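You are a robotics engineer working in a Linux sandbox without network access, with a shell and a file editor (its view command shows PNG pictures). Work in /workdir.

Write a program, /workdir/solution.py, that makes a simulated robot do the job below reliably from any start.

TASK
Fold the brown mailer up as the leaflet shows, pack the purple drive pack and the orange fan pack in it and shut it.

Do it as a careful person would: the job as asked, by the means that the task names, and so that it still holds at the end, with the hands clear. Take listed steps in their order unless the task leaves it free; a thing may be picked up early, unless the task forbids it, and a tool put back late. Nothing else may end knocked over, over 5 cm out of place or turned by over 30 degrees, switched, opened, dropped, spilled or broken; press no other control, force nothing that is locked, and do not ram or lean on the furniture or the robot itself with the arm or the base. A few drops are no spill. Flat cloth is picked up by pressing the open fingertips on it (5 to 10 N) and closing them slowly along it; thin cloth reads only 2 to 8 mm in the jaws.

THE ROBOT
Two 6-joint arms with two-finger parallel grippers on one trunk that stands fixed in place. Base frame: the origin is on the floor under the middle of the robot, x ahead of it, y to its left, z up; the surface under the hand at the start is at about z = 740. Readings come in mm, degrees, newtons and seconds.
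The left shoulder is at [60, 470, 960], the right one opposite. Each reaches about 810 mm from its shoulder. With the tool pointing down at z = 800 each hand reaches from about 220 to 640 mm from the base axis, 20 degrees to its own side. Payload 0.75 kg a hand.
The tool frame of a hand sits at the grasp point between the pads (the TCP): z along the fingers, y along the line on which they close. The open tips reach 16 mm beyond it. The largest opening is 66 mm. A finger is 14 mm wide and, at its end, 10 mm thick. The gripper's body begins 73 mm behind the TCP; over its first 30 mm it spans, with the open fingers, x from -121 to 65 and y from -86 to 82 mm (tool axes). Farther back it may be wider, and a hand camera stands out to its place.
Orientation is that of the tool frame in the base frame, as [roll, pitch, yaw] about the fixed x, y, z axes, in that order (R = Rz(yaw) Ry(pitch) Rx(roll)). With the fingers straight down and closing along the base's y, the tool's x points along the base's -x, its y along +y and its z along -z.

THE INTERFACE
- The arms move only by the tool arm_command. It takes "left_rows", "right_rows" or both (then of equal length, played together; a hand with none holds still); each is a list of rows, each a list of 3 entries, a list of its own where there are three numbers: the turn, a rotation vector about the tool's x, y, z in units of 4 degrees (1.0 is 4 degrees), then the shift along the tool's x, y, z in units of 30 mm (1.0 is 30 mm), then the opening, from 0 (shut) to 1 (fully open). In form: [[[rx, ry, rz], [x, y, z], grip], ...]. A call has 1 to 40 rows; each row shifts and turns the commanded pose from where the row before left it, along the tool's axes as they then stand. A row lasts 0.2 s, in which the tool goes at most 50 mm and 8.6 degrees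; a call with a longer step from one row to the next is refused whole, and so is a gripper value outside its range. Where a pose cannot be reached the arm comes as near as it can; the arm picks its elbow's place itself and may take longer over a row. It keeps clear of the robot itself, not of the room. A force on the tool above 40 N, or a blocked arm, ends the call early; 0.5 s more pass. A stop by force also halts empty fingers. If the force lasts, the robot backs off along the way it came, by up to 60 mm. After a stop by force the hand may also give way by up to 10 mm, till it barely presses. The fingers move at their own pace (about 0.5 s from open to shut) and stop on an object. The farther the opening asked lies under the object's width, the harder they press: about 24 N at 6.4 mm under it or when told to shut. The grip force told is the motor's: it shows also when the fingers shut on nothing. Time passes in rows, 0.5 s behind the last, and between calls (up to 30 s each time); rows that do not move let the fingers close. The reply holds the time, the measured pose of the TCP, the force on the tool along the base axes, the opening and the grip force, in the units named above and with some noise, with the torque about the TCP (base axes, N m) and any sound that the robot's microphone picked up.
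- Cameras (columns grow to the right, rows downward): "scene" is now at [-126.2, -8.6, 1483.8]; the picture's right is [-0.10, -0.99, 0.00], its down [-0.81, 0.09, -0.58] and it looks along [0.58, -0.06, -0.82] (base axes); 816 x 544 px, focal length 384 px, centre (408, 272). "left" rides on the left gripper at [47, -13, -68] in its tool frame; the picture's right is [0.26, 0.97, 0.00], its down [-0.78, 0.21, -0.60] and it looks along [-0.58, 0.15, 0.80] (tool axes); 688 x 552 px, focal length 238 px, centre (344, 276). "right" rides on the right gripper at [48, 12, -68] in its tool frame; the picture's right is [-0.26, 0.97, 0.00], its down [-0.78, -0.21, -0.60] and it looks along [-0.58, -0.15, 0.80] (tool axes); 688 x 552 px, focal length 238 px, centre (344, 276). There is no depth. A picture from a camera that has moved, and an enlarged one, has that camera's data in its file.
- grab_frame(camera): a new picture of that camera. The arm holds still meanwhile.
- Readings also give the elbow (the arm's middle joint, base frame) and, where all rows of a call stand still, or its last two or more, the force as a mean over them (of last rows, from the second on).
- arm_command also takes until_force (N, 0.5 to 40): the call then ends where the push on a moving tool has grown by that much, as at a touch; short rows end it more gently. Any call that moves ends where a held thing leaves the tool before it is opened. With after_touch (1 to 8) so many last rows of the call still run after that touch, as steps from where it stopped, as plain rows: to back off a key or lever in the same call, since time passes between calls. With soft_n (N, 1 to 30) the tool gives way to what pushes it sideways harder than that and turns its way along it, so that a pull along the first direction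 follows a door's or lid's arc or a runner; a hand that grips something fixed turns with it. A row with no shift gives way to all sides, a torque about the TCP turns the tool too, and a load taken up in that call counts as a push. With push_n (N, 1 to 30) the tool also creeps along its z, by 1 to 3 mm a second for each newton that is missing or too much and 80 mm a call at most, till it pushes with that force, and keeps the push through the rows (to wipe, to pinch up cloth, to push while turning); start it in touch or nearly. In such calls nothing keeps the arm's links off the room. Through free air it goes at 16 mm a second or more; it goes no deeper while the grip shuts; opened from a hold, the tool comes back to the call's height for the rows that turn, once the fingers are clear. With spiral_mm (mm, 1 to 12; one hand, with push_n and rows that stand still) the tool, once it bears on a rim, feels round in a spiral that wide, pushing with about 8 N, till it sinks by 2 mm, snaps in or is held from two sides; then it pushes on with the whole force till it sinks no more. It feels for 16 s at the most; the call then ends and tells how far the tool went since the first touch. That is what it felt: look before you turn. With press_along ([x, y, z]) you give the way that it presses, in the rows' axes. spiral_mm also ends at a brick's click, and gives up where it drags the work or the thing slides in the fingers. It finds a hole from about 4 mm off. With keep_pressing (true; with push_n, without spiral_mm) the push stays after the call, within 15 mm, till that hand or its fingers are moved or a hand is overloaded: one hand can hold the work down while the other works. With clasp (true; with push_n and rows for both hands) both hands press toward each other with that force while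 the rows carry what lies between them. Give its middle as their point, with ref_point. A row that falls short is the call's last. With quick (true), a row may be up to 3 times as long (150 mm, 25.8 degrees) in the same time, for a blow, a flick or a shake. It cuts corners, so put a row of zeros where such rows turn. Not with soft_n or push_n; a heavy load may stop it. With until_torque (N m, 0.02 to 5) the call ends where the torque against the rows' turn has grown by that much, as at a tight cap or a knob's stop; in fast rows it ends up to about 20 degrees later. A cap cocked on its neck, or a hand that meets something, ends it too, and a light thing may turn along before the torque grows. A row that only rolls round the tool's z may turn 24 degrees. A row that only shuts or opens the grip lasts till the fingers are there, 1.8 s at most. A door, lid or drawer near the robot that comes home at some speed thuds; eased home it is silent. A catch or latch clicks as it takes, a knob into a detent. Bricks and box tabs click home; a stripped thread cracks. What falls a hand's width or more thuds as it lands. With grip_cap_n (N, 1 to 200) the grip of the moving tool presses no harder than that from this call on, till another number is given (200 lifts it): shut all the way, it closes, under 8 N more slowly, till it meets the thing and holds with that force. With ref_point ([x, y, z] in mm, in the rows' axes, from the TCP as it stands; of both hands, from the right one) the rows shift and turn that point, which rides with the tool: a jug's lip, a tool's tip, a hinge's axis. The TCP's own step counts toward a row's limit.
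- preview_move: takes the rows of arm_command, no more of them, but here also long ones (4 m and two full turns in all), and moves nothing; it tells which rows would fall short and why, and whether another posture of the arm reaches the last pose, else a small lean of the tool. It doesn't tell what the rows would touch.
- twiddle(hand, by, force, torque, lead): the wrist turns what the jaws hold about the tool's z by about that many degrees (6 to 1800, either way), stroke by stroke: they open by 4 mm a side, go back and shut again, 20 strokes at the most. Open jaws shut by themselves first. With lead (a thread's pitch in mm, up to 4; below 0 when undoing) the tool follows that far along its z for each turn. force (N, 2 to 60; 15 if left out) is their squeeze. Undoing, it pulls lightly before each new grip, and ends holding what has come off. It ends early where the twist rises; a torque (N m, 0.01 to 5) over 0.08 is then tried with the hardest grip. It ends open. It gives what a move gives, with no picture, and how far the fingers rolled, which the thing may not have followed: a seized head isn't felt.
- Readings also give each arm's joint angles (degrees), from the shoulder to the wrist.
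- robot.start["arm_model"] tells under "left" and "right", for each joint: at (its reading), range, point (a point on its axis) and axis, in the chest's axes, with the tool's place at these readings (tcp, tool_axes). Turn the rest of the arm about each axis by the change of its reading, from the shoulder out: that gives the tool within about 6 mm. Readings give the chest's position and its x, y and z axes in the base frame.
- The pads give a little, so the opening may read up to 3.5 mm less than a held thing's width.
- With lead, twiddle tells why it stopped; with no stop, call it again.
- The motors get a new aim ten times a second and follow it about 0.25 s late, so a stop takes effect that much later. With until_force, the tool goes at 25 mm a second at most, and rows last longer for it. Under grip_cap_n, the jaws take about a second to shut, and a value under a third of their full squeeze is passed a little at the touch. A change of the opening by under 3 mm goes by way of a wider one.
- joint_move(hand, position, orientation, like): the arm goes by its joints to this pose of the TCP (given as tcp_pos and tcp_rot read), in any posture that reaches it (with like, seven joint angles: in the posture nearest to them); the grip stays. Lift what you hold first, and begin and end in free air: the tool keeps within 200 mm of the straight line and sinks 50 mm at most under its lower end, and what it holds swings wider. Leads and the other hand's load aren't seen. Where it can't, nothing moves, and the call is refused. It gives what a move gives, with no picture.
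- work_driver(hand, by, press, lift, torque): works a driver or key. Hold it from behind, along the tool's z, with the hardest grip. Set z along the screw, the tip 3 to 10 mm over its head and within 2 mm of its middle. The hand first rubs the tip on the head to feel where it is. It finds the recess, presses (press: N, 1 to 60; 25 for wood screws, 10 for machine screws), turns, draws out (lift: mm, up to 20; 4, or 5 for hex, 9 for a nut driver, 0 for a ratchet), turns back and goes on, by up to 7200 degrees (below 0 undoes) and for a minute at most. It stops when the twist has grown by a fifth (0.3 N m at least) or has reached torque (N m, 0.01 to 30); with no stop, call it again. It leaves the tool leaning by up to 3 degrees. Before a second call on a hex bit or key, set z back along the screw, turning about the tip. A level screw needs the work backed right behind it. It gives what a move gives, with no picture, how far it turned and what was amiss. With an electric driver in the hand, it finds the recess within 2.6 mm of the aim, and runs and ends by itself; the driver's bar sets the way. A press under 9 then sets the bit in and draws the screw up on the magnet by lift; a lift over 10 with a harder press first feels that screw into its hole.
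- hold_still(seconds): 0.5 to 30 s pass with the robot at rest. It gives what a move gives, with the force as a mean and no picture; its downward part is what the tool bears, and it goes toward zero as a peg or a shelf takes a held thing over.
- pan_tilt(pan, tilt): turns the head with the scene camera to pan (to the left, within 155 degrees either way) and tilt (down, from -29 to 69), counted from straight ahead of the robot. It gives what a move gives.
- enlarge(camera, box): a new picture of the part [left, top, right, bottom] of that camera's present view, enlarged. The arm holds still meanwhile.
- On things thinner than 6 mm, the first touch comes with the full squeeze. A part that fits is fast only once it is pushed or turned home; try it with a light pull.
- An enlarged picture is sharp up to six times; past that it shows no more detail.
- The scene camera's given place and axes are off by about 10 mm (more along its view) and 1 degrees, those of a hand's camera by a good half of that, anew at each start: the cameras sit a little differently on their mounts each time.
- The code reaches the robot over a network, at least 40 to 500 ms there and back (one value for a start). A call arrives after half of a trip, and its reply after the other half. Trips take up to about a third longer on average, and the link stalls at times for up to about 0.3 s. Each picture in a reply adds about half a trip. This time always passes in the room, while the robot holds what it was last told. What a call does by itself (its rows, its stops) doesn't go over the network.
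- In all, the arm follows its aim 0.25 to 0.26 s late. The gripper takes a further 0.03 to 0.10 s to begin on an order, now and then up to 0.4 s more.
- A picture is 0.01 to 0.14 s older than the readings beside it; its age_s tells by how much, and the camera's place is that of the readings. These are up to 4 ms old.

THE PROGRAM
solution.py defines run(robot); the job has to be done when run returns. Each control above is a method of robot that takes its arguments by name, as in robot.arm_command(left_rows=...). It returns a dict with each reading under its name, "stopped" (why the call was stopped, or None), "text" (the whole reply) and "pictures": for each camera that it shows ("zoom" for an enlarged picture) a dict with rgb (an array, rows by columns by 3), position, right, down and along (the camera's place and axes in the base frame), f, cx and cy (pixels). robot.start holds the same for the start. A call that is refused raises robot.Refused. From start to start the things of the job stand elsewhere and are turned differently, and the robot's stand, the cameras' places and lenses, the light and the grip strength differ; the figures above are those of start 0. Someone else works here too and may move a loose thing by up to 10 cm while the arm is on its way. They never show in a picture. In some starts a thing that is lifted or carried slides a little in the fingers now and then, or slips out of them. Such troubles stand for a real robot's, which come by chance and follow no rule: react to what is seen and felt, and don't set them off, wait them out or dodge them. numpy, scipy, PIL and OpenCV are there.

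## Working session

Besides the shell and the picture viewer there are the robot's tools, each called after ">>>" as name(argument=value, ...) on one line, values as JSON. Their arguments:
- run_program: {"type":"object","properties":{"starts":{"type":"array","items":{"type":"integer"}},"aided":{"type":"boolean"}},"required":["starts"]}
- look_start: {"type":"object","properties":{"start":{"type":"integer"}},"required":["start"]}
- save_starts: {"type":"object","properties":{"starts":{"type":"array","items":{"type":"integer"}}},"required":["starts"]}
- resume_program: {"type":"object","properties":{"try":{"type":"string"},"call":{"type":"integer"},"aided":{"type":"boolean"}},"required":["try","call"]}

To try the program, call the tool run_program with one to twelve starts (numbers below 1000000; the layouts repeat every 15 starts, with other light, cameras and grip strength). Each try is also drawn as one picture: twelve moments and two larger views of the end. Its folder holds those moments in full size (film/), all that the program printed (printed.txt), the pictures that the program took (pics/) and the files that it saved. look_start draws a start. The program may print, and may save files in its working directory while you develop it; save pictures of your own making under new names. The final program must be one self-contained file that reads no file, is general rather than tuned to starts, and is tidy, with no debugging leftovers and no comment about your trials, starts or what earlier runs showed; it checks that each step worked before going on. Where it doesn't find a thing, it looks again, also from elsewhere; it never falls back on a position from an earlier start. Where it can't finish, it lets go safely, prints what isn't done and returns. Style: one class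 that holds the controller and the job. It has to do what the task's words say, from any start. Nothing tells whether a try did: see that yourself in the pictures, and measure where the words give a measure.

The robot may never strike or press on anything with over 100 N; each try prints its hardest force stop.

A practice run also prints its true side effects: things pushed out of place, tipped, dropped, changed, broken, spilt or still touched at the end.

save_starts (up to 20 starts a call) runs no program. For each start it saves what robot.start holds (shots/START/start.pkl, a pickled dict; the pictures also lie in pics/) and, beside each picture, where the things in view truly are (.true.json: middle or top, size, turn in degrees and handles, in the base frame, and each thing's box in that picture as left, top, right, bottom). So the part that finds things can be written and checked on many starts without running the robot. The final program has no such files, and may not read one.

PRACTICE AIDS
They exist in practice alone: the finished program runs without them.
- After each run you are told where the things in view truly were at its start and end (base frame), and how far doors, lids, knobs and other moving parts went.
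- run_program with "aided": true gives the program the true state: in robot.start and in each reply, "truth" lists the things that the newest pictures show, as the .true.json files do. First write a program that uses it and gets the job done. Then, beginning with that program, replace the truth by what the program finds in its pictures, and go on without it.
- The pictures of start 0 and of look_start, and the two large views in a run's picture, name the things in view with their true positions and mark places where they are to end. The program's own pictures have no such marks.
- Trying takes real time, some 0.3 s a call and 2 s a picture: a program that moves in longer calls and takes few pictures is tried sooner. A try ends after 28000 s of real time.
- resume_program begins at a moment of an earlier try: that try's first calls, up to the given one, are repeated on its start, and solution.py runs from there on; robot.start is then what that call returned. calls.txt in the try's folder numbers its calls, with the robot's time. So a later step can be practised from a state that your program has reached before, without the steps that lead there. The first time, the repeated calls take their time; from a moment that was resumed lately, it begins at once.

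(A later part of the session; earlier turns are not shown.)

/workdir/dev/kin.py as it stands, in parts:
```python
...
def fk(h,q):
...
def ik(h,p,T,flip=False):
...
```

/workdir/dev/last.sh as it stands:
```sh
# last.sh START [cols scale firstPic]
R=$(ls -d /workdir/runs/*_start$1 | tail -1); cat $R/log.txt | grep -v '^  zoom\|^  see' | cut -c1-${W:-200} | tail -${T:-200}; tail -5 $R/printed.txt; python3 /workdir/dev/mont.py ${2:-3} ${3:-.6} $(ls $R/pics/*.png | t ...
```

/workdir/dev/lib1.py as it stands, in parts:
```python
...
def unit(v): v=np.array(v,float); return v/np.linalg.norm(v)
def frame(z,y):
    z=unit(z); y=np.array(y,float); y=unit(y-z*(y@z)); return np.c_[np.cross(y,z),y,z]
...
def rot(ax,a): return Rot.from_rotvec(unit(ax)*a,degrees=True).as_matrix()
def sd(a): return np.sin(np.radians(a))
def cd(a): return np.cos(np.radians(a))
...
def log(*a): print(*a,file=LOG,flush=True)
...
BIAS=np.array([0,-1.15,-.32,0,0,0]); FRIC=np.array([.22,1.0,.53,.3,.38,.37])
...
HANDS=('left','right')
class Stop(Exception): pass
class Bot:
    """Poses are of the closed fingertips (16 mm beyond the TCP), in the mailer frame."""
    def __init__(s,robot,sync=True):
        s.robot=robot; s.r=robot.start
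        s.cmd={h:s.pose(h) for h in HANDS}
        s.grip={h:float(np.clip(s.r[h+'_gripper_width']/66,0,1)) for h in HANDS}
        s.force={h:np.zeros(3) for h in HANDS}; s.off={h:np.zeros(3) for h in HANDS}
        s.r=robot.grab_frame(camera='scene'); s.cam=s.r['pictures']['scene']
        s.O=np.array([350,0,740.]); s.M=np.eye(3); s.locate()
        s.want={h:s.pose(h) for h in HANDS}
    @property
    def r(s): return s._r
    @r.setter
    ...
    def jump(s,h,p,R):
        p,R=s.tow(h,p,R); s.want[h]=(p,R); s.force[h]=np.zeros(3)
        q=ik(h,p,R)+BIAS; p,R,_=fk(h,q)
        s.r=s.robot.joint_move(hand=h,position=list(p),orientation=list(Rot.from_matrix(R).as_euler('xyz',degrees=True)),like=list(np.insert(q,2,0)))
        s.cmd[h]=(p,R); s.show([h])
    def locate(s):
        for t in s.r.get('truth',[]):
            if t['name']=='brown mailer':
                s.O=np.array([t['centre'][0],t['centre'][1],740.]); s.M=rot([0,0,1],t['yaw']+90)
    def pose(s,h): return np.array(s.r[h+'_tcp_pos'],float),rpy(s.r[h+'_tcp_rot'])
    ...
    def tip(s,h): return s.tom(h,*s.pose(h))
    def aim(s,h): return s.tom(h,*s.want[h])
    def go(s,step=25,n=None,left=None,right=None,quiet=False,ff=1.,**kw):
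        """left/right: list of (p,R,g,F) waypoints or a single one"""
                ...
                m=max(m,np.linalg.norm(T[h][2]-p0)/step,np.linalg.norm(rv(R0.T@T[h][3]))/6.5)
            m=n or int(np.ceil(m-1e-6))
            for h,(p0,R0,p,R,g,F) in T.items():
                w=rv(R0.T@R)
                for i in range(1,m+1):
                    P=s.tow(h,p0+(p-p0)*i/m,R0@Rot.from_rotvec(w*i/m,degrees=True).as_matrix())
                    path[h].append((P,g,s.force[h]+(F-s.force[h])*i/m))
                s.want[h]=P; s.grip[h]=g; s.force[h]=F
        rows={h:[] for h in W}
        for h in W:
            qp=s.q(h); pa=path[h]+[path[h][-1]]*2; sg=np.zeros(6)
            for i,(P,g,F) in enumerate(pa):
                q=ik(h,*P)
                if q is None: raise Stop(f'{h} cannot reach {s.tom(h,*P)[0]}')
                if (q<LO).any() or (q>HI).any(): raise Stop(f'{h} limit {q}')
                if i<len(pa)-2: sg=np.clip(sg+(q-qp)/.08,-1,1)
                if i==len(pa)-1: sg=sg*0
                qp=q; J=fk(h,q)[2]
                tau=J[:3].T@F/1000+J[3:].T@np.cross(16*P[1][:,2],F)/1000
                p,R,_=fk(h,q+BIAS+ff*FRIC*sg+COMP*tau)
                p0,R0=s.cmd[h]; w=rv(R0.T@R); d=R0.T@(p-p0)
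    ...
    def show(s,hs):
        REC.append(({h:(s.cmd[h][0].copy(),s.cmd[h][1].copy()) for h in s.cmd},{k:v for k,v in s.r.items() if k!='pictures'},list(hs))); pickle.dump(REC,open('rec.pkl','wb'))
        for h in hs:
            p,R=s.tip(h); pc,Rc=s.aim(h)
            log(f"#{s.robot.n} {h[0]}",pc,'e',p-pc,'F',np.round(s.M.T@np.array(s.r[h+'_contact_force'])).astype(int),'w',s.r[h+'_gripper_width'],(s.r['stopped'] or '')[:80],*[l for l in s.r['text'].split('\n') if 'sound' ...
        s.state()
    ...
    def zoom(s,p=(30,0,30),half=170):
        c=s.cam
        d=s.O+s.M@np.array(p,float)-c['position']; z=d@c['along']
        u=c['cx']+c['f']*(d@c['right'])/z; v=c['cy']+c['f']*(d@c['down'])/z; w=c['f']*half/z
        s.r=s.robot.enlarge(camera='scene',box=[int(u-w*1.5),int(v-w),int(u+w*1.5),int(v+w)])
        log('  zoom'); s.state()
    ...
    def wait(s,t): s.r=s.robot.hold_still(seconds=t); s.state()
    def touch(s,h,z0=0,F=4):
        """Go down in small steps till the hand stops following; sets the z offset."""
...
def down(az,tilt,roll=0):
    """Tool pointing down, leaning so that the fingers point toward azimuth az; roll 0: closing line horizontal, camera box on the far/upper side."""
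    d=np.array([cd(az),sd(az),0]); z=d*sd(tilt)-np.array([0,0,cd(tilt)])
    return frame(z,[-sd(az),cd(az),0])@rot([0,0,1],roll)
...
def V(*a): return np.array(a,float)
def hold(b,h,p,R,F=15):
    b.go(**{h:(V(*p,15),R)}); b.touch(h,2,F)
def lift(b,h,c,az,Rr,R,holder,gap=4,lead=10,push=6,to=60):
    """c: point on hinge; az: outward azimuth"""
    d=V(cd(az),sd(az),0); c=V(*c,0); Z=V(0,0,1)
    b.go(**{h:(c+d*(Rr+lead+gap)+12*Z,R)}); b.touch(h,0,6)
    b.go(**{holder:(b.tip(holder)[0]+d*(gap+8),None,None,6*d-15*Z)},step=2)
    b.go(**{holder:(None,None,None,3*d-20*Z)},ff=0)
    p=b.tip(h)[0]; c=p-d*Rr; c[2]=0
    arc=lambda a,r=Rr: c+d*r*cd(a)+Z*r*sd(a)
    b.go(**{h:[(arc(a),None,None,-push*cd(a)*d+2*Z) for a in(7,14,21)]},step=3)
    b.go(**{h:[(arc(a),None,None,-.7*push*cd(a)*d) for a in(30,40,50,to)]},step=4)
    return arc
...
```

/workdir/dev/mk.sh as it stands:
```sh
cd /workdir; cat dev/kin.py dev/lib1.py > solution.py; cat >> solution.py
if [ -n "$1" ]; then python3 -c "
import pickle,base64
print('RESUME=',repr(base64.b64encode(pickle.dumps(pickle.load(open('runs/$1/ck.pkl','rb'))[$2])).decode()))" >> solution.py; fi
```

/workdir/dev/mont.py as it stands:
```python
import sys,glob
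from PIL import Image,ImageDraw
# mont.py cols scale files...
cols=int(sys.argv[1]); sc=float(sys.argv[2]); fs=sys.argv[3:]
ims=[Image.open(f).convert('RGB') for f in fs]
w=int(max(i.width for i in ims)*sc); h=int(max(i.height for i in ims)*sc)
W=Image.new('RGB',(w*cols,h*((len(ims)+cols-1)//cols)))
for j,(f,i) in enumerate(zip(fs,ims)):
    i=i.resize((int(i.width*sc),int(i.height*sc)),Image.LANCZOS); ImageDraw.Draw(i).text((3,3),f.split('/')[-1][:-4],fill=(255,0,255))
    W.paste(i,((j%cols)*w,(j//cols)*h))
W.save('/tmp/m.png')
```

>>> run_program(starts=[10,8,3], aided=true)

```text
start 10: the program ran to its end; ended at 191 s after 42 calls; force stops 1, the hardest at 40 N; side effects: return box is still touched; return box front is still touched; picture: runs/018_start10/film.png
truly, at the start (base frame, mm): brown mailer middle [392.0, 6.0, 741.0], turned -96.0 degrees; purple drive pack middle [620.0, 278.0, 748.0], turned 66.0 degrees; brown mailer inside top [396.0, 6.0, 742.0], turned -96.0 degrees; orange fan pack middle [399.0, -386.0, 748.0], turned 79.0 degrees; brown mailer right front ear middle [306.0, -100.0, 741.0], turned to -0.0 degrees (shut 90.0, open 0.0); brown mailer right wall top middle [376.0, -147.0, 741.0], turned to -0.0 degrees (shut 90.0, open 0.0); brown mailer right inner wall middle [373.0, -177.0, 741.0], turned to -0.0 degrees (shut 90.0, open 0.0); brown mailer right outer wall middle [379.0, -117.0, 741.0], turned to -0.0 degrees (shut 90.0, open 0.0); brown mailer right back ear middle [455.0, -115.0, 741.0], turned to 0.0 degrees (shut 90.0, open 0.0); brown mailer front wall middle [316.0, 14.0, 741.0], turned to 0.0 degrees (shut 90.0, open 0.0); brown mailer back wall middle [468.0, -2.0, 741.0], turned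 to -0.0 degrees (shut 90.0, open 0.0); brown mailer right lid wing middle [533.0, -117.0, 741.0], turned to 0.0 degrees (shut 90.0, open 0.0); brown mailer lid middle [543.0, -10.0, 741.0], turned to -0.0 degrees (shut 90.0, open 0.0); brown mailer left front ear middle [330.0, 128.0, 741.0], turned to -0.0 degrees (shut 90.0, open 0.0); brown mailer left outer wall middle [405.0, 130.0, 741.0], turned to -0.0 degrees (shut 90.0, open 0.0); black adapter pack middle [603.0, -237.0, 748.0], turned -55.0 degrees
truly, at the end (base frame, mm): brown mailer middle [385.0, 3.0, 741.0], turned -103.0 degrees; purple drive pack middle [620.0, 278.0, 748.0], turned 66.0 degrees; brown mailer inside top [389.0, 2.0, 742.0], turned -103.0 degrees; orange fan pack middle [399.0, -386.0, 748.0], turned 79.0 degrees; brown mailer front wall middle [356.0, 9.0, 761.0], turned to 132.4 degrees (shut 90.0, open 0.0); brown mailer back wall middle [459.0, -15.0, 741.0], turned to 0.0 degrees (shut 90.0, open 0.0); brown mailer left front ear middle [381.0, 121.0, 760.0], turned to -0.0 degrees (shut 90.0, open 0.0); brown mailer right outer wall middle [356.0, -118.0, 741.0], turned to 0.0 degrees (shut 90.0, open 0.0); brown mailer right front ear middle [328.0, -102.0, 761.0], turned to -0.9 degrees (shut 90.0, open 0.0); brown mailer right back ear middle [431.0, -126.0, 741.0], turned to 0.8 degrees (shut 90.0, open 0.0); brown mailer left outer wall middle [413.0, 123.0, 741.0], turned to 0.1 degrees (shut 90.0, open 0.0); brown mailer right wall top middle [349.0, -148.0, 741.0], turned to -0.0 degrees (shut 90.0, open 0.0); brown mailer left wall top middle [420.0, 153.0, 741.0], turned to -0.1 degrees (shut 90.0, open 0.0); brown mailer left back ear middle [484.0, 97.0, 741.0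], turned to 0.4 degrees (shut 90.0, open 0.0); brown mailer right inner wall middle [342.0, -176.0, 741.0], turned to -0.0 degrees (shut 90.0, open 0.0); brown mailer lid middle [533.0, -32.0, 741.0], turned to 0.0 degrees (shut 90.0, open 0.0)
truly, parts that move: brown mailer right front ear turns from 90 (shut) to 0 (open) degrees: -0 at the start, -0.9 to 0.1 on the way, -0.9 at the end; brown mailer right wall top turns from 90 (shut) to 0 (open) degrees: -0 at the start, -0 to -0 on the way, -0 at the end; brown mailer right inner wall turns from 90 (shut) to 0 (open) degrees: -0 at the start, -0 to -0 on the way, -0 at the end; brown mailer right outer wall turns from 90 (shut) to 0 (open) degrees: -0 at the start, -0 to 0.1 on the way, 0 at the end; brown mailer right back ear turns from 90 (shut) to 0 (open) degrees: 0 at the start, 0 to 0.8 on the way, 0.8 at the end; brown mailer front wall turns from 90 (shut) to 0 (open) degrees: 0 at the start, 0 to 132.6 on the way, 132.4 at the end; brown mailer back wall turns from 90 (shut) to 0 (open) degrees: -0 at the start, -0 to -0 on the way, 0 at the end; brown mailer right lid wing turns from 90 (shut) to 0 (open) degrees: 0 at the start, 0 to 0 on the way, 0 at the end

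start 8: the program ran to its end; ended at 39 s after 24 calls; force stops 1, the hardest at 41 N; side effects: return box is still touched; picture: runs/018_start8/film.png
truly, at the start (base frame, mm): brown mailer middle [330.0, -57.0, 741.0], turned -92.0 degrees; purple drive pack middle [498.0, 160.0, 748.0], turned 42.0 degrees; brown mailer inside top [334.0, -57.0, 742.0], turned -92.0 degrees; orange fan pack middle [293.0, -331.0, 748.0], turned 34.0 degrees; black adapter pack middle [422.0, -272.0, 748.0], turned -108.0 degrees; brown mailer right back ear middle [401.0, -174.0, 741.0], turned to 0.0 degrees (shut 90.0, open 0.0); brown mailer right inner wall middle [324.0, -241.0, 741.0], turned to -0.0 degrees (shut 90.0, open 0.0); brown mailer right wall top middle [325.0, -211.0, 741.0], turned to -0.0 degrees (shut 90.0, open 0.0); brown mailer right lid wing middle [479.0, -171.0, 741.0], turned to 0.0 degrees (shut 90.0, open 0.0); brown mailer right outer wall middle [326.0, -181.0, 741.0], turned to -0.0 degrees (shut 90.0, open 0.0); brown mailer left wall top middle [336.0, 97.0, 741.0], turned to -0.0 degrees (shut 90.0, open 0.0); blue processor pack middle [379.0, -420.0, 748.0], turned -99.0 degrees; brown mailer left inner wall middle [337.0, 127.0, 741.0], turned to -0.0 degrees (shut 90.0, open 0.0); brown mailer left outer wall middle [335.0, 67.0, 741.0], turned to -0.0 degrees (shut 90.0, open 0.0); brown mailer left back ear middle [409.0, 54.0, 741.0], turned to 0.0 degrees (shut 90.0, open 0.0); brown mailer left front ear middle [260.0, 60.0, 741.0], turned to -0.0 degrees (shut 90.0, open 0.0)
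truly, at the end (base frame, mm): brown mailer middle [333.0, -54.0, 741.0], turned -92.0 degrees; purple drive pack middle [498.0, 160.0, 748.0], turned 42.0 degrees; brown mailer inside top [337.0, -54.0, 742.0], turned -92.0 degrees; orange fan pack middle [293.0, -331.0, 748.0], turned 34.0 degrees; brown mailer left outer wall middle [338.0, 70.0, 741.0], turned to 0.1 degrees (shut 90.0, open 0.0); brown mailer left wall top middle [339.0, 100.0, 741.0], turned to -1.0 degrees (shut 90.0, open 0.0); brown mailer left inner wall middle [340.0, 128.0, 752.0], turned to 23.4 degrees (shut 90.0, open 0.0); brown mailer front wall middle [257.0, -51.0, 741.0], turned to 0.2 degrees (shut 90.0, open 0.0); brown mailer back wall middle [410.0, -57.0, 741.0], turned to 0.0 degrees (shut 90.0, open 0.0); brown mailer left front ear middle [263.0, 64.0, 741.0], turned to 0.0 degrees (shut 90.0, open 0.0); brown mailer left back ear middle [412.0, 58.0, 741.0], turned to 0.0 degrees (shut 90.0, open 0.0); brown mailer right outer wall middle [328.0, -178.0, 741.0], turned to 0.2 degrees (shut 90.0, open 0.0); brown mailer right front ear middle [254.0, -165.0, 741.0], turned to 0.0 degrees (shut 90.0, open 0.0); brown mailer right back ear middle [403.0, -171.0, 741.0], turned to 0.0 degrees (shut 90.0, open 0.0); brown mailer right wall top middle [327.0, -208.0, 741.0], turned to -0.0 degrees (shut 90.0, open 0.0); brown mailer lid middle [485.0, -60.0, 741.0], turned to -0.0 degrees (shut 90.0, open 0.0)
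truly, parts that move: brown mailer right back ear turns from 90 (shut) to 0 (open) degrees: 0 at the start, 0 to 0 on the way, 0 at the end; brown mailer right inner wall turns from 90 (shut) to 0 (open) degrees: -0 at the start, -0 to -0 on the way, -0 at the end; brown mailer right wall top turns from 90 (shut) to 0 (open) degrees: -0 at the start, -0 to -0 on the way, -0 at the end; brown mailer right lid wing turns from 90 (shut) to 0 (open) degrees: 0 at the start, 0 to 0 on the way, 0 at the end; brown mailer right outer wall turns from 90 (shut) to 0 (open) degrees: -0 at the start, -0 to 0.2 on the way, 0.2 at the end; brown mailer left wall top turns from 90 (shut) to 0 (open) degrees: -0 at the start, -1 to 12.2 on the way, -1 at the end; brown mailer left inner wall turns from 90 (shut) to 0 (open) degrees: -0 at the start, -0 to 53.5 on the way, 23.4 at the end; brown mailer left outer wall turns from 90 (shut) to 0 (open) degrees: -0 at the start, -0 to 0.1 on the way, 0.1 at the end

start 3: the program ran to its end; ended at 36 s after 23 calls; force stops 1, the hardest at 40 N; side effects: return box back is still touched; return box right back ear is still touched; picture: runs/018_start3/film.png
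truly, at the start (base frame, mm): brown mailer middle [366.0, -50.0, 741.0], turned -93.0 degrees; purple drive pack middle [660.0, 277.0, 748.0], turned 158.0 degrees; brown mailer inside top [370.0, -50.0, 742.0], turned -93.0 degrees; orange fan pack middle [354.0, -324.0, 748.0], turned 33.0 degrees; brown mailer right inner wall middle [355.0, -234.0, 741.0], turned to -0.0 degrees (shut 90.0, open 0.0); brown mailer right wall top middle [357.0, -204.0, 741.0], turned to -0.0 degrees (shut 90.0, open 0.0); black adapter pack middle [475.0, -244.0, 748.0], turned -115.0 degrees; brown mailer right outer wall middle [359.0, -174.0, 741.0], turned to -0.0 degrees (shut 90.0, open 0.0); brown mailer right back ear middle [434.0, -169.0, 741.0], turned to 0.0 degrees (shut 90.0, open 0.0); brown mailer right front ear middle [285.0, -160.0, 741.0], turned to -0.0 degrees (shut 90.0, open 0.0); brown mailer right lid wing middle [512.0, -167.0, 741.0], turned to 0.0 degrees (shut 90.0, open 0.0); blue processor pack middle [479.0, -361.0, 748.0], turned -91.0 degrees; brown mailer back wall middle [442.0, -55.0, 741.0], turned to -0.0 degrees (shut 90.0, open 0.0); brown mailer lid middle [518.0, -59.0, 741.0], turned to -0.0 degrees (shut 90.0, open 0.0); brown mailer front wall middle [290.0, -46.0, 741.0], turned to 0.0 degrees (shut 90.0, open 0.0); thumb nut middle [436.0, -477.0, 766.0], turned -90.0 degrees
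truly, at the end (base frame, mm): brown mailer middle [378.0, -51.0, 741.0], turned -92.0 degrees; purple drive pack middle [660.0, 277.0, 748.0], turned 158.0 degrees; brown mailer inside top [382.0, -51.0, 742.0], turned -92.0 degrees; orange fan pack middle [354.0, -324.0, 748.0], turned 33.0 degrees; brown mailer back wall middle [454.0, -54.0, 741.0], turned to 0.2 degrees (shut 90.0, open 0.0); brown mailer right back ear middle [449.0, -153.0, 761.0], turned to 74.8 degrees (shut 90.0, open 0.0); brown mailer left back ear middle [457.0, 60.0, 741.0], turned to 0.6 degrees (shut 90.0, open 0.0); brown mailer lid middle [530.0, -57.0, 741.0], turned to 0.1 degrees (shut 90.0, open 0.0); brown mailer right lid wing middle [527.0, -165.0, 741.0], turned to 0.1 degrees (shut 90.0, open 0.0); black adapter pack middle [475.0, -244.0, 748.0], turned -115.0 degrees; brown mailer right outer wall middle [373.0, -175.0, 741.0], turned to 0.1 degrees (shut 90.0, open 0.0); brown mailer right wall top middle [372.0, -205.0, 741.0], turned to -0.0 degrees (shut 90.0, open 0.0); brown mailer left lid wing middle [534.0, 51.0, 741.0], turned to 0.3 degrees (shut 90.0, open 0.0); brown mailer left outer wall middle [382.0, 73.0, 741.0], turned to 0.3 degrees (shut 90.0, open 0.0); brown mailer right inner wall middle [371.0, -235.0, 741.0], turned to -0.0 degrees (shut 90.0, open 0.0); brown mailer left wall top middle [383.0, 103.0, 741.0], turned to -0.0 degrees (shut 90.0, open 0.0)
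truly, parts that move: brown mailer right inner wall turns from 90 (shut) to 0 (open) degrees: -0 at the start, -0 to -0 on the way, -0 at the end; brown mailer right wall top turns from 90 (shut) to 0 (open) degrees: -0 at the start, -0 to -0 on the way, -0 at the end; brown mailer right outer wall turns from 90 (shut) to 0 (open) degrees: -0 at the start, -0 to 0.1 on the way, 0.1 at the end; brown mailer right back ear turns from 90 (shut) to 0 (open) degrees: 0 at the start, 0 to 75 on the way, 74.8 at the end; brown mailer right front ear turns from 90 (shut) to 0 (open) degrees: -0 at the start, -0 to -0 on the way, -0 at the end; brown mailer right lid wing turns from 90 (shut) to 0 (open) degrees: 0 at the start, 0 to 0.1 on the way, 0.1 at the end; brown mailer back wall turns from 90 (shut) to 0 (open) degrees: -0 at the start, -0 to 0.2 on the way, 0.2 at the end; brown mailer lid turns from 90 (shut) to 0 (open) degrees: -0 at the start, -0 to 0.1 on the way, 0.1 at the end
```

```bash
cd /workdir; for s in 10 3 8; do echo == $s; bash dev/last.sh $s; done
```

```text
== 10
#2 l [-120.   40.  120.] e [ 2.6 -1.1  8.1] F [0 0 0] w 65.9 
      base[0 0 1] -96 t0
#3 r [ 25. -70. 120.] e [0.7 2.4 9.6] F [1 0 2] w 65.7 
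#4 l [-120.   40.  120.] e [-1.2  0.9 -0.9] F [-2  3 -1] w 0.0 
#4 r [ 25. -70. 120.] e [-0.1 -0.6 -1.2] F [ 0  0 -1] w 0.0 
#5 r [ 10. -40.  15.] e [ 0.8 -0.5 -0. ] F [ 0 -1 -1] w 0.0 
touch right 1.8260002385541154 steps 6
#13 r [ 10. -40.   2.] e [ 0.3  0.7 -0.9] F [ 3  5 14] w 0.0 
#14 l [-118.   40.   12.] e [-1.2  1.2 -0.1] F [-2  2  0] w 0.0 
touch left 3.4793291202291807 steps 4
#20 l [-118.   40.    0.] e [ 1.3 -0.9  0.1] F [ 0 -1  5] w 0.0 
      base[ 0 -1  1] -96 t0
#21 r [ -2.  -39.8   1.1] e [ 4.  -4.4  0.1] F [ 5 -4 16] w 0.0 
      base[-3 -3  1] -97 t0
#22 r [ -2.  -39.8   1.1] e [ 4.  -4.5  0.1] F [ 5  1 20] w 0.0 
#23 l [-113.2   39.2   19.9] e [-1.3  0.3 -4.5] F [-5  0 -2] w 0.0 
      base[-3 -3  1] -97 t0 F=16
#24 l [-89.1  39.2  48.1] e [-0.7 -0.1  0.2] F [-3  0  3] w 0.0 
      base[-3 -3  1] -97 t0 F=59
#25 l [-74.8  39.2  50.2] e [-2.  -1.   3.7] F [-2  1  5] w 0.0 
      base[-3 -3  1] -97 t0 F=73
#26 l [-61.4  39.2  45. ] e [ 4.9 -1.3 10.7] F [ 1  0 12] w 0.0 
      base[-3 -3  1] -97 t0 F=94
#26 l [-61.4  39.2  45. ] e [ 4.9 -1.3 10.7] F [ 1  0 12] w 0.0 
#26 r [ -2.  -39.8   1.1] e [ 4.  -4.6 -0. ] F [ 5 -2 21] w 0.0 
== 90 0
#29 l [-61.4  39.2  45. ] e [-2.6 -1.8 -1.1] F [-3  2 -1] w 0.0 
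      base[-3 -3  1] -97 t0 F=89
      base[-3 -3  1] -97 t0 F=48
== 90 30
#32 l [-61.4  39.2  45. ] e [-2.8 -0.2 -2. ] F [-2  2  0] w 0.0 
      base[-3 -3  1] -97 t0 F=89
      base[-3 -3  1] -97 t0 F=90
      base[-3 -3  1] -97 t0 F=51
== 90 90
#36 l [-61.4  39.2  45. ] e [-2.5  0.1 -3. ] F [-2  1 -1] w 0.0 
      base[-3 -3  1] -97 t0 F=90
      base[-4 -3  1] -98 t0 F=90
      base[-4 -3  1] -98 t0 F=91
      base[-4 -3  1] -98 t0 F=51
== 150 0
#42 l [-22.4  39.2  22.5] e [-14.6  -1.    7.4] F [ 5 -4  2] w 0.0 stopped in row 14 (right hand): the force on the tool passed its limit at 40 N (
      base[-7 -4  1] -103 t0 F=133 Rbe=1 Rfe=-1
STOP stopped in row 14 (right hand): the force on the tool passed its limit at 40 N (the readings are from after the stop); the commanded pose is now the measured one
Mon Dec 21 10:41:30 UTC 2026
== 3
#2 r [  72. -150.  120.] e [ 2.8  1.  10.3] F [0 2 1] w 66.1 
      base[0 0 1] -93 t0
#3 l [ 60.  40. 120.] e [-0.2  3.2  4.4] F [-4  4  1] w 65.9 
#4 l [ 60.  40. 120.] e [ 0.  -0.  -1.3] F [-1  1  0] w 0.2 
#4 r [  72. -150.  120.] e [-0.3 -0.2 -1.3] F [0 0 1] w 0.0 
#5 l [70. 20. 15.] e [-1.9  0.3 -0.7] F [-5  4  0] w 0.2 
touch left 8.65791460096227 steps 3
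#10 l [70. 20.  2.] e [ 0.7  0.4 -0.3] F [ 6 -7 14] w 0.2 
      base[ 1 -1  1] -93 t0
#11 r [  70.  -151.3   12. ] e [-0.7 -2.  -2.2] F [-1 -2  0] w 0.0 
      base[1 0 1] -93 t0
touch right -0.023420122414108843 steps 5
#18 r [  70.  -151.3   -0. ] e [ 1.   1.6 -0.1] F [0 1 4] w 0.0 
#19 l [70.1  8.9  1.5] e [2.4 4.3 0.1] F [ 1  4 17] w 0.2 
      base[ 3 -8  1] -93 t0 Lbe=1
#20 l [70.1  8.9  1.5] e [ 2.6  4.2 -0.1] F [ 5  0 25] w 0.2 
#21 r [  70.8 -147.1   15.8] e [-0.9  0.2 -1.8] F [-4 -6  0] w 0.0 
      base[ 3 -8  1] -93 t0 Lbe=1 Rbe=18
#22 r [  70.8 -128.    38.1] e [-0.9  1.3  1.2] F [-2 -2  2] w 0.0 
      base[ 3 -8  1] -93 t0 Lbe=1 Rbe=61
#23 r [ 70.8 -72.2   9.1] e [ 22.5 -38.3  29.8] F [ 4 -2  5] w 0.0 stopped in row 12 (right hand): the force on the tool passed its limit at 40 N (
      base[12  0  1] -92 t0 Lbe=1 Rbe=75
STOP stopped in row 12 (right hand): the force on the tool passed its limit at 40 N (the readings are from after the stop) (hand on the other arm); the commanded pose is now the measured one
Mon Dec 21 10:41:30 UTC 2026
== 8
#2 l [  0. 225. 120.] e [-1.6 -0.7 -7.1] F [ 3 -4 -1] w 66.1 
      base[0 0 1] -92 t0
#3 r [ -0. -20. 120.] e [3.3 1.3 9.6] F [1 1 2] w 66.2 
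#4 l [  0. 225. 120.] e [-0.1  0.9 -2.8] F [ 1 -1  0] w 0.1 
#4 r [ -0. -20. 120.] e [-0.3 -1.  -0.9] F [ 0 -1 -1] w 0.0 
#5 r [-0.  0. 15.] e [0.1 0.6 0.3] F [ 0 -1 -1] w 0.0 
touch right 7.9858605536928735 steps 3
#10 r [-0.  0.  2.] e [ 1.1  1.2 -0.4] F [ 4  6 12] w 0.0 
#11 l [-22.  224.3  12. ] e [-0.5  0.4  0.7] F [0 1 0] w 0.1 
touch left -1.2206708797707506 steps 6
#19 l [-22.  224.3   0. ] e [ 0.9 -0.6  0.3] F [0 2 0] w 0.1 
      base[ 0 -1  1] -92 t0
#20 r [ 0.4 12.3  1.6] e [ 1.1 -5.  -0.3] F [-1 -9 19] w 0.0 
      base[1 6 1] -92 t0
#21 r [ 0.4 12.3  1.6] e [ 1.3 -5.  -0.3] F [ 1 -8 27] w 0.0 
#22 l [-21.3 221.4  20.2] e [ 0.4 -0.5  1.1] F [-2  7  2] w 0.1 
      base[1 6 1] -92 t0 Li=12 Lt=10
#23 l [-21.3 197.   48.8] e [-0.1 -3.2  2.7] F [1 0 0] w 0.1 
      base[1 6 1] -92 t0 Li=54 Lt=12
#24 l [-21.3 124.5   7.8] e [13.3 17.  24.5] F [2 2 3] w 0.1 stopped in row 18 (left hand): the force on the tool passed its limit at 41 N (t
      base[3 3 1] -92 t0 Li=23 Lt=-1
STOP stopped in row 18 (left hand): the force on the tool passed its limit at 41 N (the readings are from after the stop) (hand on the other arm); the commanded pose is now the measured one
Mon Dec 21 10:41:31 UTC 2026Traceback (most recent call last):
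  File "/workdir/dev/mont.py", line 6, in <module>
    w=int(max(i.width for i in ims)*sc); h=int(max(i.height for i in ims)*sc)
          ~~~^^^^^^^^^^^^^^^^^^^^^^
ValueError: max() iterable argument is empty
Traceback (most recent call last):
  File "/workdir/dev/mont.py", line 6, in <module>
    w=int(max(i.width for i in ims)*sc); h=int(max(i.height for i in ims)*sc)
          ~~~^^^^^^^^^^^^^^^^^^^^^^
ValueError: max() iterable argument is empty
```

```bash
cd /workdir
bash dev/mk.sh <<'E'
def job(b):
    import cv2
    def wj(h,p,R):
        p=np.array(p,float); q=ik(h,p,R)+BIAS; p,R,_=fk(h,q)
        b.r=b.robot.joint_move(hand=h,position=list(p),orientation=list(Rot.from_matrix(R).as_euler('xyz',degrees=True)),like=list(np.insert(q,2,0)))
        b.cmd[h]=(p,R); b.want[h]=(p,R); b.show([h])
    wj('right',[330,-560,1020],down(0,0))
    p=V(400,-70,900); c=b.cam; view=unit(p+[0,90,0]-c['position']); z=unit(V(0,-1,0)-view*(view@V(0,-1,0)))
    for k,(y,g) in enumerate(((view,0),(np.cross(z,view),0),(np.cross(z,view),1))):
        wj('left',p,frame(z,-y)); b.go(left=(None,None,g),n=3); P,R=b.pose('left')
        d=P-90*R[:,2]-c['position']; zz=d@c['along']; u=c['cx']+c['f']*(d@c['right'])/zz; v=c['cy']+c['f']*(d@c['down'])/zz
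        r=b.robot.enlarge(camera='scene',box=[int(u-135),int(v-90),int(u+135),int(v+90)])['pictures']['zoom']
        a,zs=np.meshgrid(np.arange(140,-140,-.5),np.arange(-260,40,.5),indexing='ij')
        X=P+a[...,None]*R[:,0 if k==0 else 1]+zs[...,None]*R[:,2]-r['position']; w=X@r['along']
        im=cv2.remap(np.ascontiguousarray(r['rgb']),(r['cx']+r['f']*(X@r['right'])/w).astype('f4'),(r['cy']+r['f']*(X@r['down'])/w).astype('f4'),cv2.INTER_CUBIC)
        im=(255*(im/255.)**.6).astype('u1')
        for t in range(0,600,40): im[:,t]=(255,0,0) if t==520 else im[:,t]//2+[0,100,0]
        for t in range(0,560,40): im[t]=(255,0,0) if t==280 else im[t]//2+[0,100,0]
        cv2.imwrite(f'grid{k}.png',im[:,:,::-1])
E
```

```text
(no output)
```

>>> run_program(starts=[8])

```text
start 8: the program ran to its end; ended at 14 s after 11 calls; force stops 0; side effects: none; picture: runs/019_start8/film.png
truly, at the start (base frame, mm): brown mailer middle [330.0, -57.0, 741.0], turned -92.0 degrees; purple drive pack middle [498.0, 160.0, 748.0], turned 42.0 degrees; brown mailer inside top [334.0, -57.0, 742.0], turned -92.0 degrees; orange fan pack middle [293.0, -331.0, 748.0], turned 34.0 degrees; black adapter pack middle [422.0, -272.0, 748.0], turned -108.0 degrees; brown mailer right back ear middle [401.0, -174.0, 741.0], turned to 0.0 degrees (shut 90.0, open 0.0); brown mailer right inner wall middle [324.0, -241.0, 741.0], turned to -0.0 degrees (shut 90.0, open 0.0); brown mailer right wall top middle [325.0, -211.0, 741.0], turned to -0.0 degrees (shut 90.0, open 0.0); brown mailer right lid wing middle [479.0, -171.0, 741.0], turned to 0.0 degrees (shut 90.0, open 0.0); brown mailer right outer wall middle [326.0, -181.0, 741.0], turned to -0.0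 degrees (shut 90.0, open 0.0); brown mailer left wall top middle [336.0, 97.0, 741.0], turned to -0.0 degrees (shut 90.0, open 0.0); blue processor pack middle [379.0, -420.0, 748.0], turned -99.0 degrees; brown mailer left inner wall middle [337.0, 127.0, 741.0], turned to -0.0 degrees (shut 90.0, open 0.0); brown mailer left outer wall middle [335.0, 67.0, 741.0], turned to -0.0 degrees (shut 90.0, open 0.0); brown mailer left back ear middle [409.0, 54.0, 741.0], turned to 0.0 degrees (shut 90.0, open 0.0); brown mailer left front ear middle [260.0, 60.0, 741.0], turned to -0.0 degrees (shut 90.0, open 0.0)
truly, at the end (base frame, mm): brown mailer middle [330.0, -57.0, 741.0], turned -92.0 degrees; purple drive pack middle [498.0, 160.0, 748.0], turned 42.0 degrees; brown mailer inside top [334.0, -57.0, 742.0], turned -92.0 degrees; orange fan pack middle [293.0, -331.0, 748.0], turned 34.0 degrees; brown mailer back wall middle [407.0, -60.0, 741.0], turned to -0.0 degrees (shut 90.0, open 0.0); brown mailer lid middle [482.0, -63.0, 741.0], turned to -0.0 degrees (shut 90.0, open 0.0); brown mailer right back ear middle [401.0, -174.0, 741.0], turned to 0.0 degrees (shut 90.0, open 0.0); brown mailer left back ear middle [409.0, 54.0, 741.0], turned to 0.0 degrees (shut 90.0, open 0.0); brown mailer right lid wing middle [479.0, -171.0, 741.0], turned to 0.0 degrees (shut 90.0, open 0.0); brown mailer right outer wall middle [326.0, -181.0, 741.0], turned to -0.0 degrees (shut 90.0, open 0.0); brown mailer left lid wing middle [487.0, 45.0, 741.0], turned to 0.0 degrees (shut 90.0, open 0.0); brown mailer front wall middle [254.0, -54.0, 741.0], turned to 0.0 degrees (shut 90.0, open 0.0); brown mailer left outer wall middle [335.0, 67.0, 741.0], turned to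 -0.0 degrees (shut 90.0, open 0.0); brown mailer tuck flap middle [554.0, -66.0, 741.0], turned to -0.0 degrees (shut 90.0, open 0.0); brown mailer right wall top middle [325.0, -211.0, 741.0], turned to -0.0 degrees (shut 90.0, open 0.0); brown mailer left wall top middle [336.0, 97.0, 741.0], turned to -0.0 degrees (shut 90.0, open 0.0)
truly, parts that move: brown mailer right back ear turns from 90 (shut) to 0 (open) degrees: 0 at the start, 0 to 0 on the way, 0 at the end; brown mailer right inner wall turns from 90 (shut) to 0 (open) degrees: -0 at the start, -0 to -0 on the way, -0 at the end; brown mailer right wall top turns from 90 (shut) to 0 (open) degrees: -0 at the start, -0 to -0 on the way, -0 at the end; brown mailer right lid wing turns from 90 (shut) to 0 (open) degrees: 0 at the start, 0 to 0 on the way, 0 at the end; brown mailer right outer wall turns from 90 (shut) to 0 (open) degrees: -0 at the start, -0 to -0 on the way, -0 at the end; brown mailer left wall top turns from 90 (shut) to 0 (open) degrees: -0 at the start, -0 to -0 on the way, -0 at the end; brown mailer left inner wall turns from 90 (shut) to 0 (open) degrees: -0 at the start, -0 to -0 on the way, -0 at the end; brown mailer left outer wall turns from 90 (shut) to 0 (open) degrees: -0 at the start, -0 to -0 on the way, -0 at the end
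```

```bash
cd /workdir; R=$(ls -d runs/*_start8 | tail -1); cat $R/printed.txt | tail -3; python3 dev/mont.py 3 1 $R/grid*.png
```

```text
(no output)
```

View /tmp/m.png

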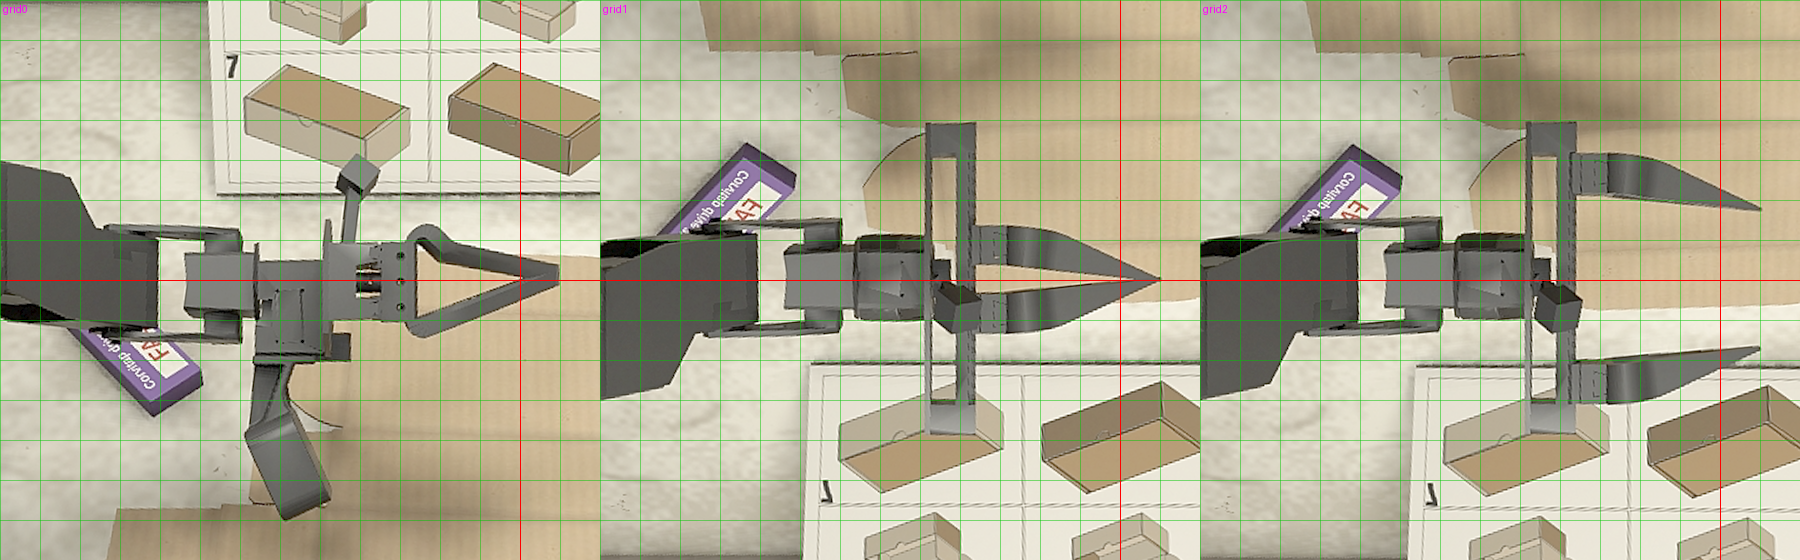

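```bash
cd /workdir
python3 - <<'E'
s=open('/workdir/dev/lib1.py').read()
s=s[:s.index('def lift(')]
s=s.replace("class Stop(Exception): pass","""class Stop(Exception): pass
def boxes(h,g):
    c=-13 if h=='left' else 13; w=g*33
    B=[(-22,27,-80,80,-98,-73),(-42,18,-23,23,-135,-95),(-121,-70,-22,22,-138,-95),(-75,-40,-22,22,-135,-112),(25,64,c-13,c+13,-92,-68),(-30,30,-30,30,-230,-135)]
    for x,y,z0,z1 in((8,11,-2,16),(14,16,-20,-2),(21,22,-38,-20),(28,27,-73,-38)): B+=[(-x,x,w,w+y,z0,z1),(-x,x,-w-y,-w,z0,z1)]
    B=np.array(B,float); return B[:,::2],B[:,1::2]
GR=np.array([(a,b,c) for a in np.linspace(0,1,3) for b in np.linspace(0,1,7) for c in np.linspace(0,1,3)])
def clearance(P,G):
    d=1e9
    for a,b in(HANDS,HANDS[::-1]):
        lo,hi=boxes(a,G[a]); X=(lo[:,None]+GR*(hi-lo)[:,None]).reshape(-1,3); X=(X@P[a][1].T+P[a][0]-P[b][0])@P[b][1]
        lo,hi=boxes(b,G[b]); d=min(d,np.linalg.norm(np.maximum(0,np.maximum(lo[:,None]-X,X-hi[:,None])),axis=2).min())
    return d""")
s=s.replace("        rows={h:[] for h in W}\n","""        rows={h:[] for h in W}
        cl=[clearance({h:path[h][i][0] if h in W else s.want[h] for h in HANDS},s.grip) for i in range(len(path[next(iter(W))]))]
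        if min(cl)<15: log('  CLEAR',np.round(cl).astype(int))
        if min(cl)<2: raise Stop('hands would meet')
""")
s+='''
def lift(b,h,c,az,Rr,roll,holder,gap=4,lead=10,push=6,side=0):
    """c: point on hinge; az: outward azimuth. Returns pose(a,r,tilt) for the leading corner."""
    d=V(cd(az),sd(az),0); c=V(*c,0); Z=V(0,0,1)
    Rt=lambda t: rot(d,side)@down(az+180,t,roll)
    b.go(**{h:(c+d*(Rr+lead+gap)+12*Z,Rt(-6))}); b.touch(h,0,6)
    b.go(**{holder:(b.tip(holder)[0]+d*(gap+8),None,None,6*d-15*Z)},step=2,quiet=True)
    b.go(**{holder:(None,None,None,3*d-15*Z)},ff=0,quiet=True)
    p=b.tip(h)[0]; c=p-d*(Rr+lead); c[2]=0
    def arc(a,r=Rr,t=25,F=(0,0,0)): return (c+d*r*cd(a)+Z*r*sd(a)+lead*(d*cd(t)-Z*sd(t)),Rt(t),None,F)
    b.go(**{h:[arc(a,Rr,-6,-push*cd(a)*d+1*Z) for a in(7,14,21,28,35)]},step=3)
    b.go(**{h:[arc(46,Rr-2,15,-3*d),arc(55,Rr-8,25,-d)]},step=4)
    b.go(**{h:[arc(68,Rr-13),arc(85,Rr-15)]},step=5)
    return arc
def layout(b): return tuple(int(round(x)) for x in b.O[:2])
def up(b,h,dz=30): b.go(**{h:(b.aim(h)[0]+V(0,0,dz),None,None,[0,0,0])},quiet=True)
'''
open('/workdir/dev/lib1.py','w').write(s)
E
sed -i 's/; python3 \/workdir\/dev\/mont.py/; python3 2>\/dev\/null \/workdir\/dev\/mont.py/' dev/last.sh
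bash dev/mk.sh <<'E'
def e1(b):
    Rr=down(90,40); Rl=down(0,-6,-90)
    b.jump('left',[-120,30,120],Rl); b.jump('right',[35,-70,120],Rr)
    b.go(left=(None,None,0),right=(None,None,0),quiet=True)
    hold(b,'right',(38,-30),Rr)
    arc=lift(b,'left',(-48.5,30),180,55.5,-90,'right')
    b.go(left=[arc(a,42,t) for a,t in((100,25),(120,20),(135,15),(148,10))],step=6); b.wait(5); b.zoom((0,0,30),130)
    b.go(left=[arc(a,48,t) for a,t in((120,20),(90,20),(70,20))]+[arc(80,100,10)],step=12); b.locate()
    # left front ear sweep
    R=down(-90,10,0)
    def e(a,r=32,z=14): return (V(-48.5+r*sd(a),93.3+r*cd(a),z),R)
    b.go(left=e(-35,36,90)); b.go(left=e(-35,36))
    for a in((-10,10,30),(50,70),(90,110),(130,150),(165,)): b.go(left=[e(x) for x in a],step=6)
    b.wait(3); b.zoom((0,50,30),130); b.go(left=[e(x) for x in(140,110,80,60)],step=10); up(b,'left',70); b.zoom((0,50,30),130)
def e2(b):
    Rr=down(90,40); Rl=down(-90,-6,-90)
    b.jump('left',[0,225,120],Rl); b.jump('right',[0,-50,120],Rr)
    b.go(left=(None,None,0),right=(None,None,0),quiet=True)
    hold(b,'right',(-10,-40),Rr)
    arc=lift(b,'left',(-22,154),90,56.3,-90,'right')
    b.go(left=[arc(a,42,t) for a,t in((100,25),(120,20),(145,10),(170,0))],step=6); b.wait(5); b.zoom((0,100,30),130)
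    b.go(left=[arc(a,r,10) for a,r in((140,50),(100,55),(60,55))],step=10); b.wait(1); b.zoom((0,100,30),130)
    b.locate()
    arc=lift(b,'left',(0,95.7),90,59,-90,'right')
    b.wait(2); b.zoom((0,100,30),130)
    b.go(left=(V(0,170,30),)); b.locate()
    def jaws(vo,zo,w,t): # outer tip at (vo,zo)
        return (V(0,vo-w/2*cd(t),zo+w/2*sd(t)),down(-90,t,-90),min(1,w/66))
    b.go(left=(V(0,170,110),),quiet=True); b.go(left=jaws(150,80,66,30),quiet=True); b.go(left=jaws(140,25,66,30)); b.zoom((0,100,30),130)
    b.go(left=jaws(97,32,66,30),step=6); b.zoom((0,100,30),130)
    for a in((97,30,57,30),(97,25,44,17),(97,22,28,0),(96,18,14,0),(96,18,0,0)): b.go(left=jaws(*a),n=5)
    b.wait(1); b.zoom((0,100,30),130); b.go(left=(None,None,.5),n=3); b.go(left=(b.aim('left')[0]+V(0,0,70),)); b.zoom((0,100,30),130)
def e3(b):
    Rl=down(-90,40); Rr=down(90,-6,90)
    b.jump('right',[72,-150,120],Rr); b.jump('left',[60,70,120],Rl)
    b.go(left=(None,None,0),right=(None,None,0),quiet=True)
    hold(b,'left',(70,55),Rl)
    arc=lift(b,'right',(70,-93.3),-90,44,90,'left')
    b.go(right=[arc(a,30,t) for a,t in((100,25),(120,20),(140,10),(155,5))],step=5); b.wait(3)
    b.go(right=[arc(a,r,10) for a,r in((140,36),(100,40),(60,45),(80,80))],step=10); b.wait(1); b.zoom((50,-80,30),130)
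    up(b,'left'); b.locate(); hold(b,'left',(-10,40),Rl)
    def at(a,t,g): return (V(48.5+30*cd(a)-22*sd(a),-93.3,1+30*sd(a)+22*cd(a)),down(0,t,180),g)
    p=at(0,-10,.5); b.go(right=(p[0]+V(0,0,50),p[1],.5)); b.go(right=p); b.go(right=(None,None,0),n=4); b.zoom((50,-80,30),130)
    for a in(20,40,60,80,90): b.go(right=at(a,-10+a*.33,0),step=4)
    b.zoom((50,0,60),170); b.wait(10); b.go(right=(None,None,.4),n=4); b.wait(2); b.zoom((50,0,60),170)
def job(b):
    {392:e1,330:e2,366:e3}[layout(b)[0]](b)
E
```

```text
(no output)
```

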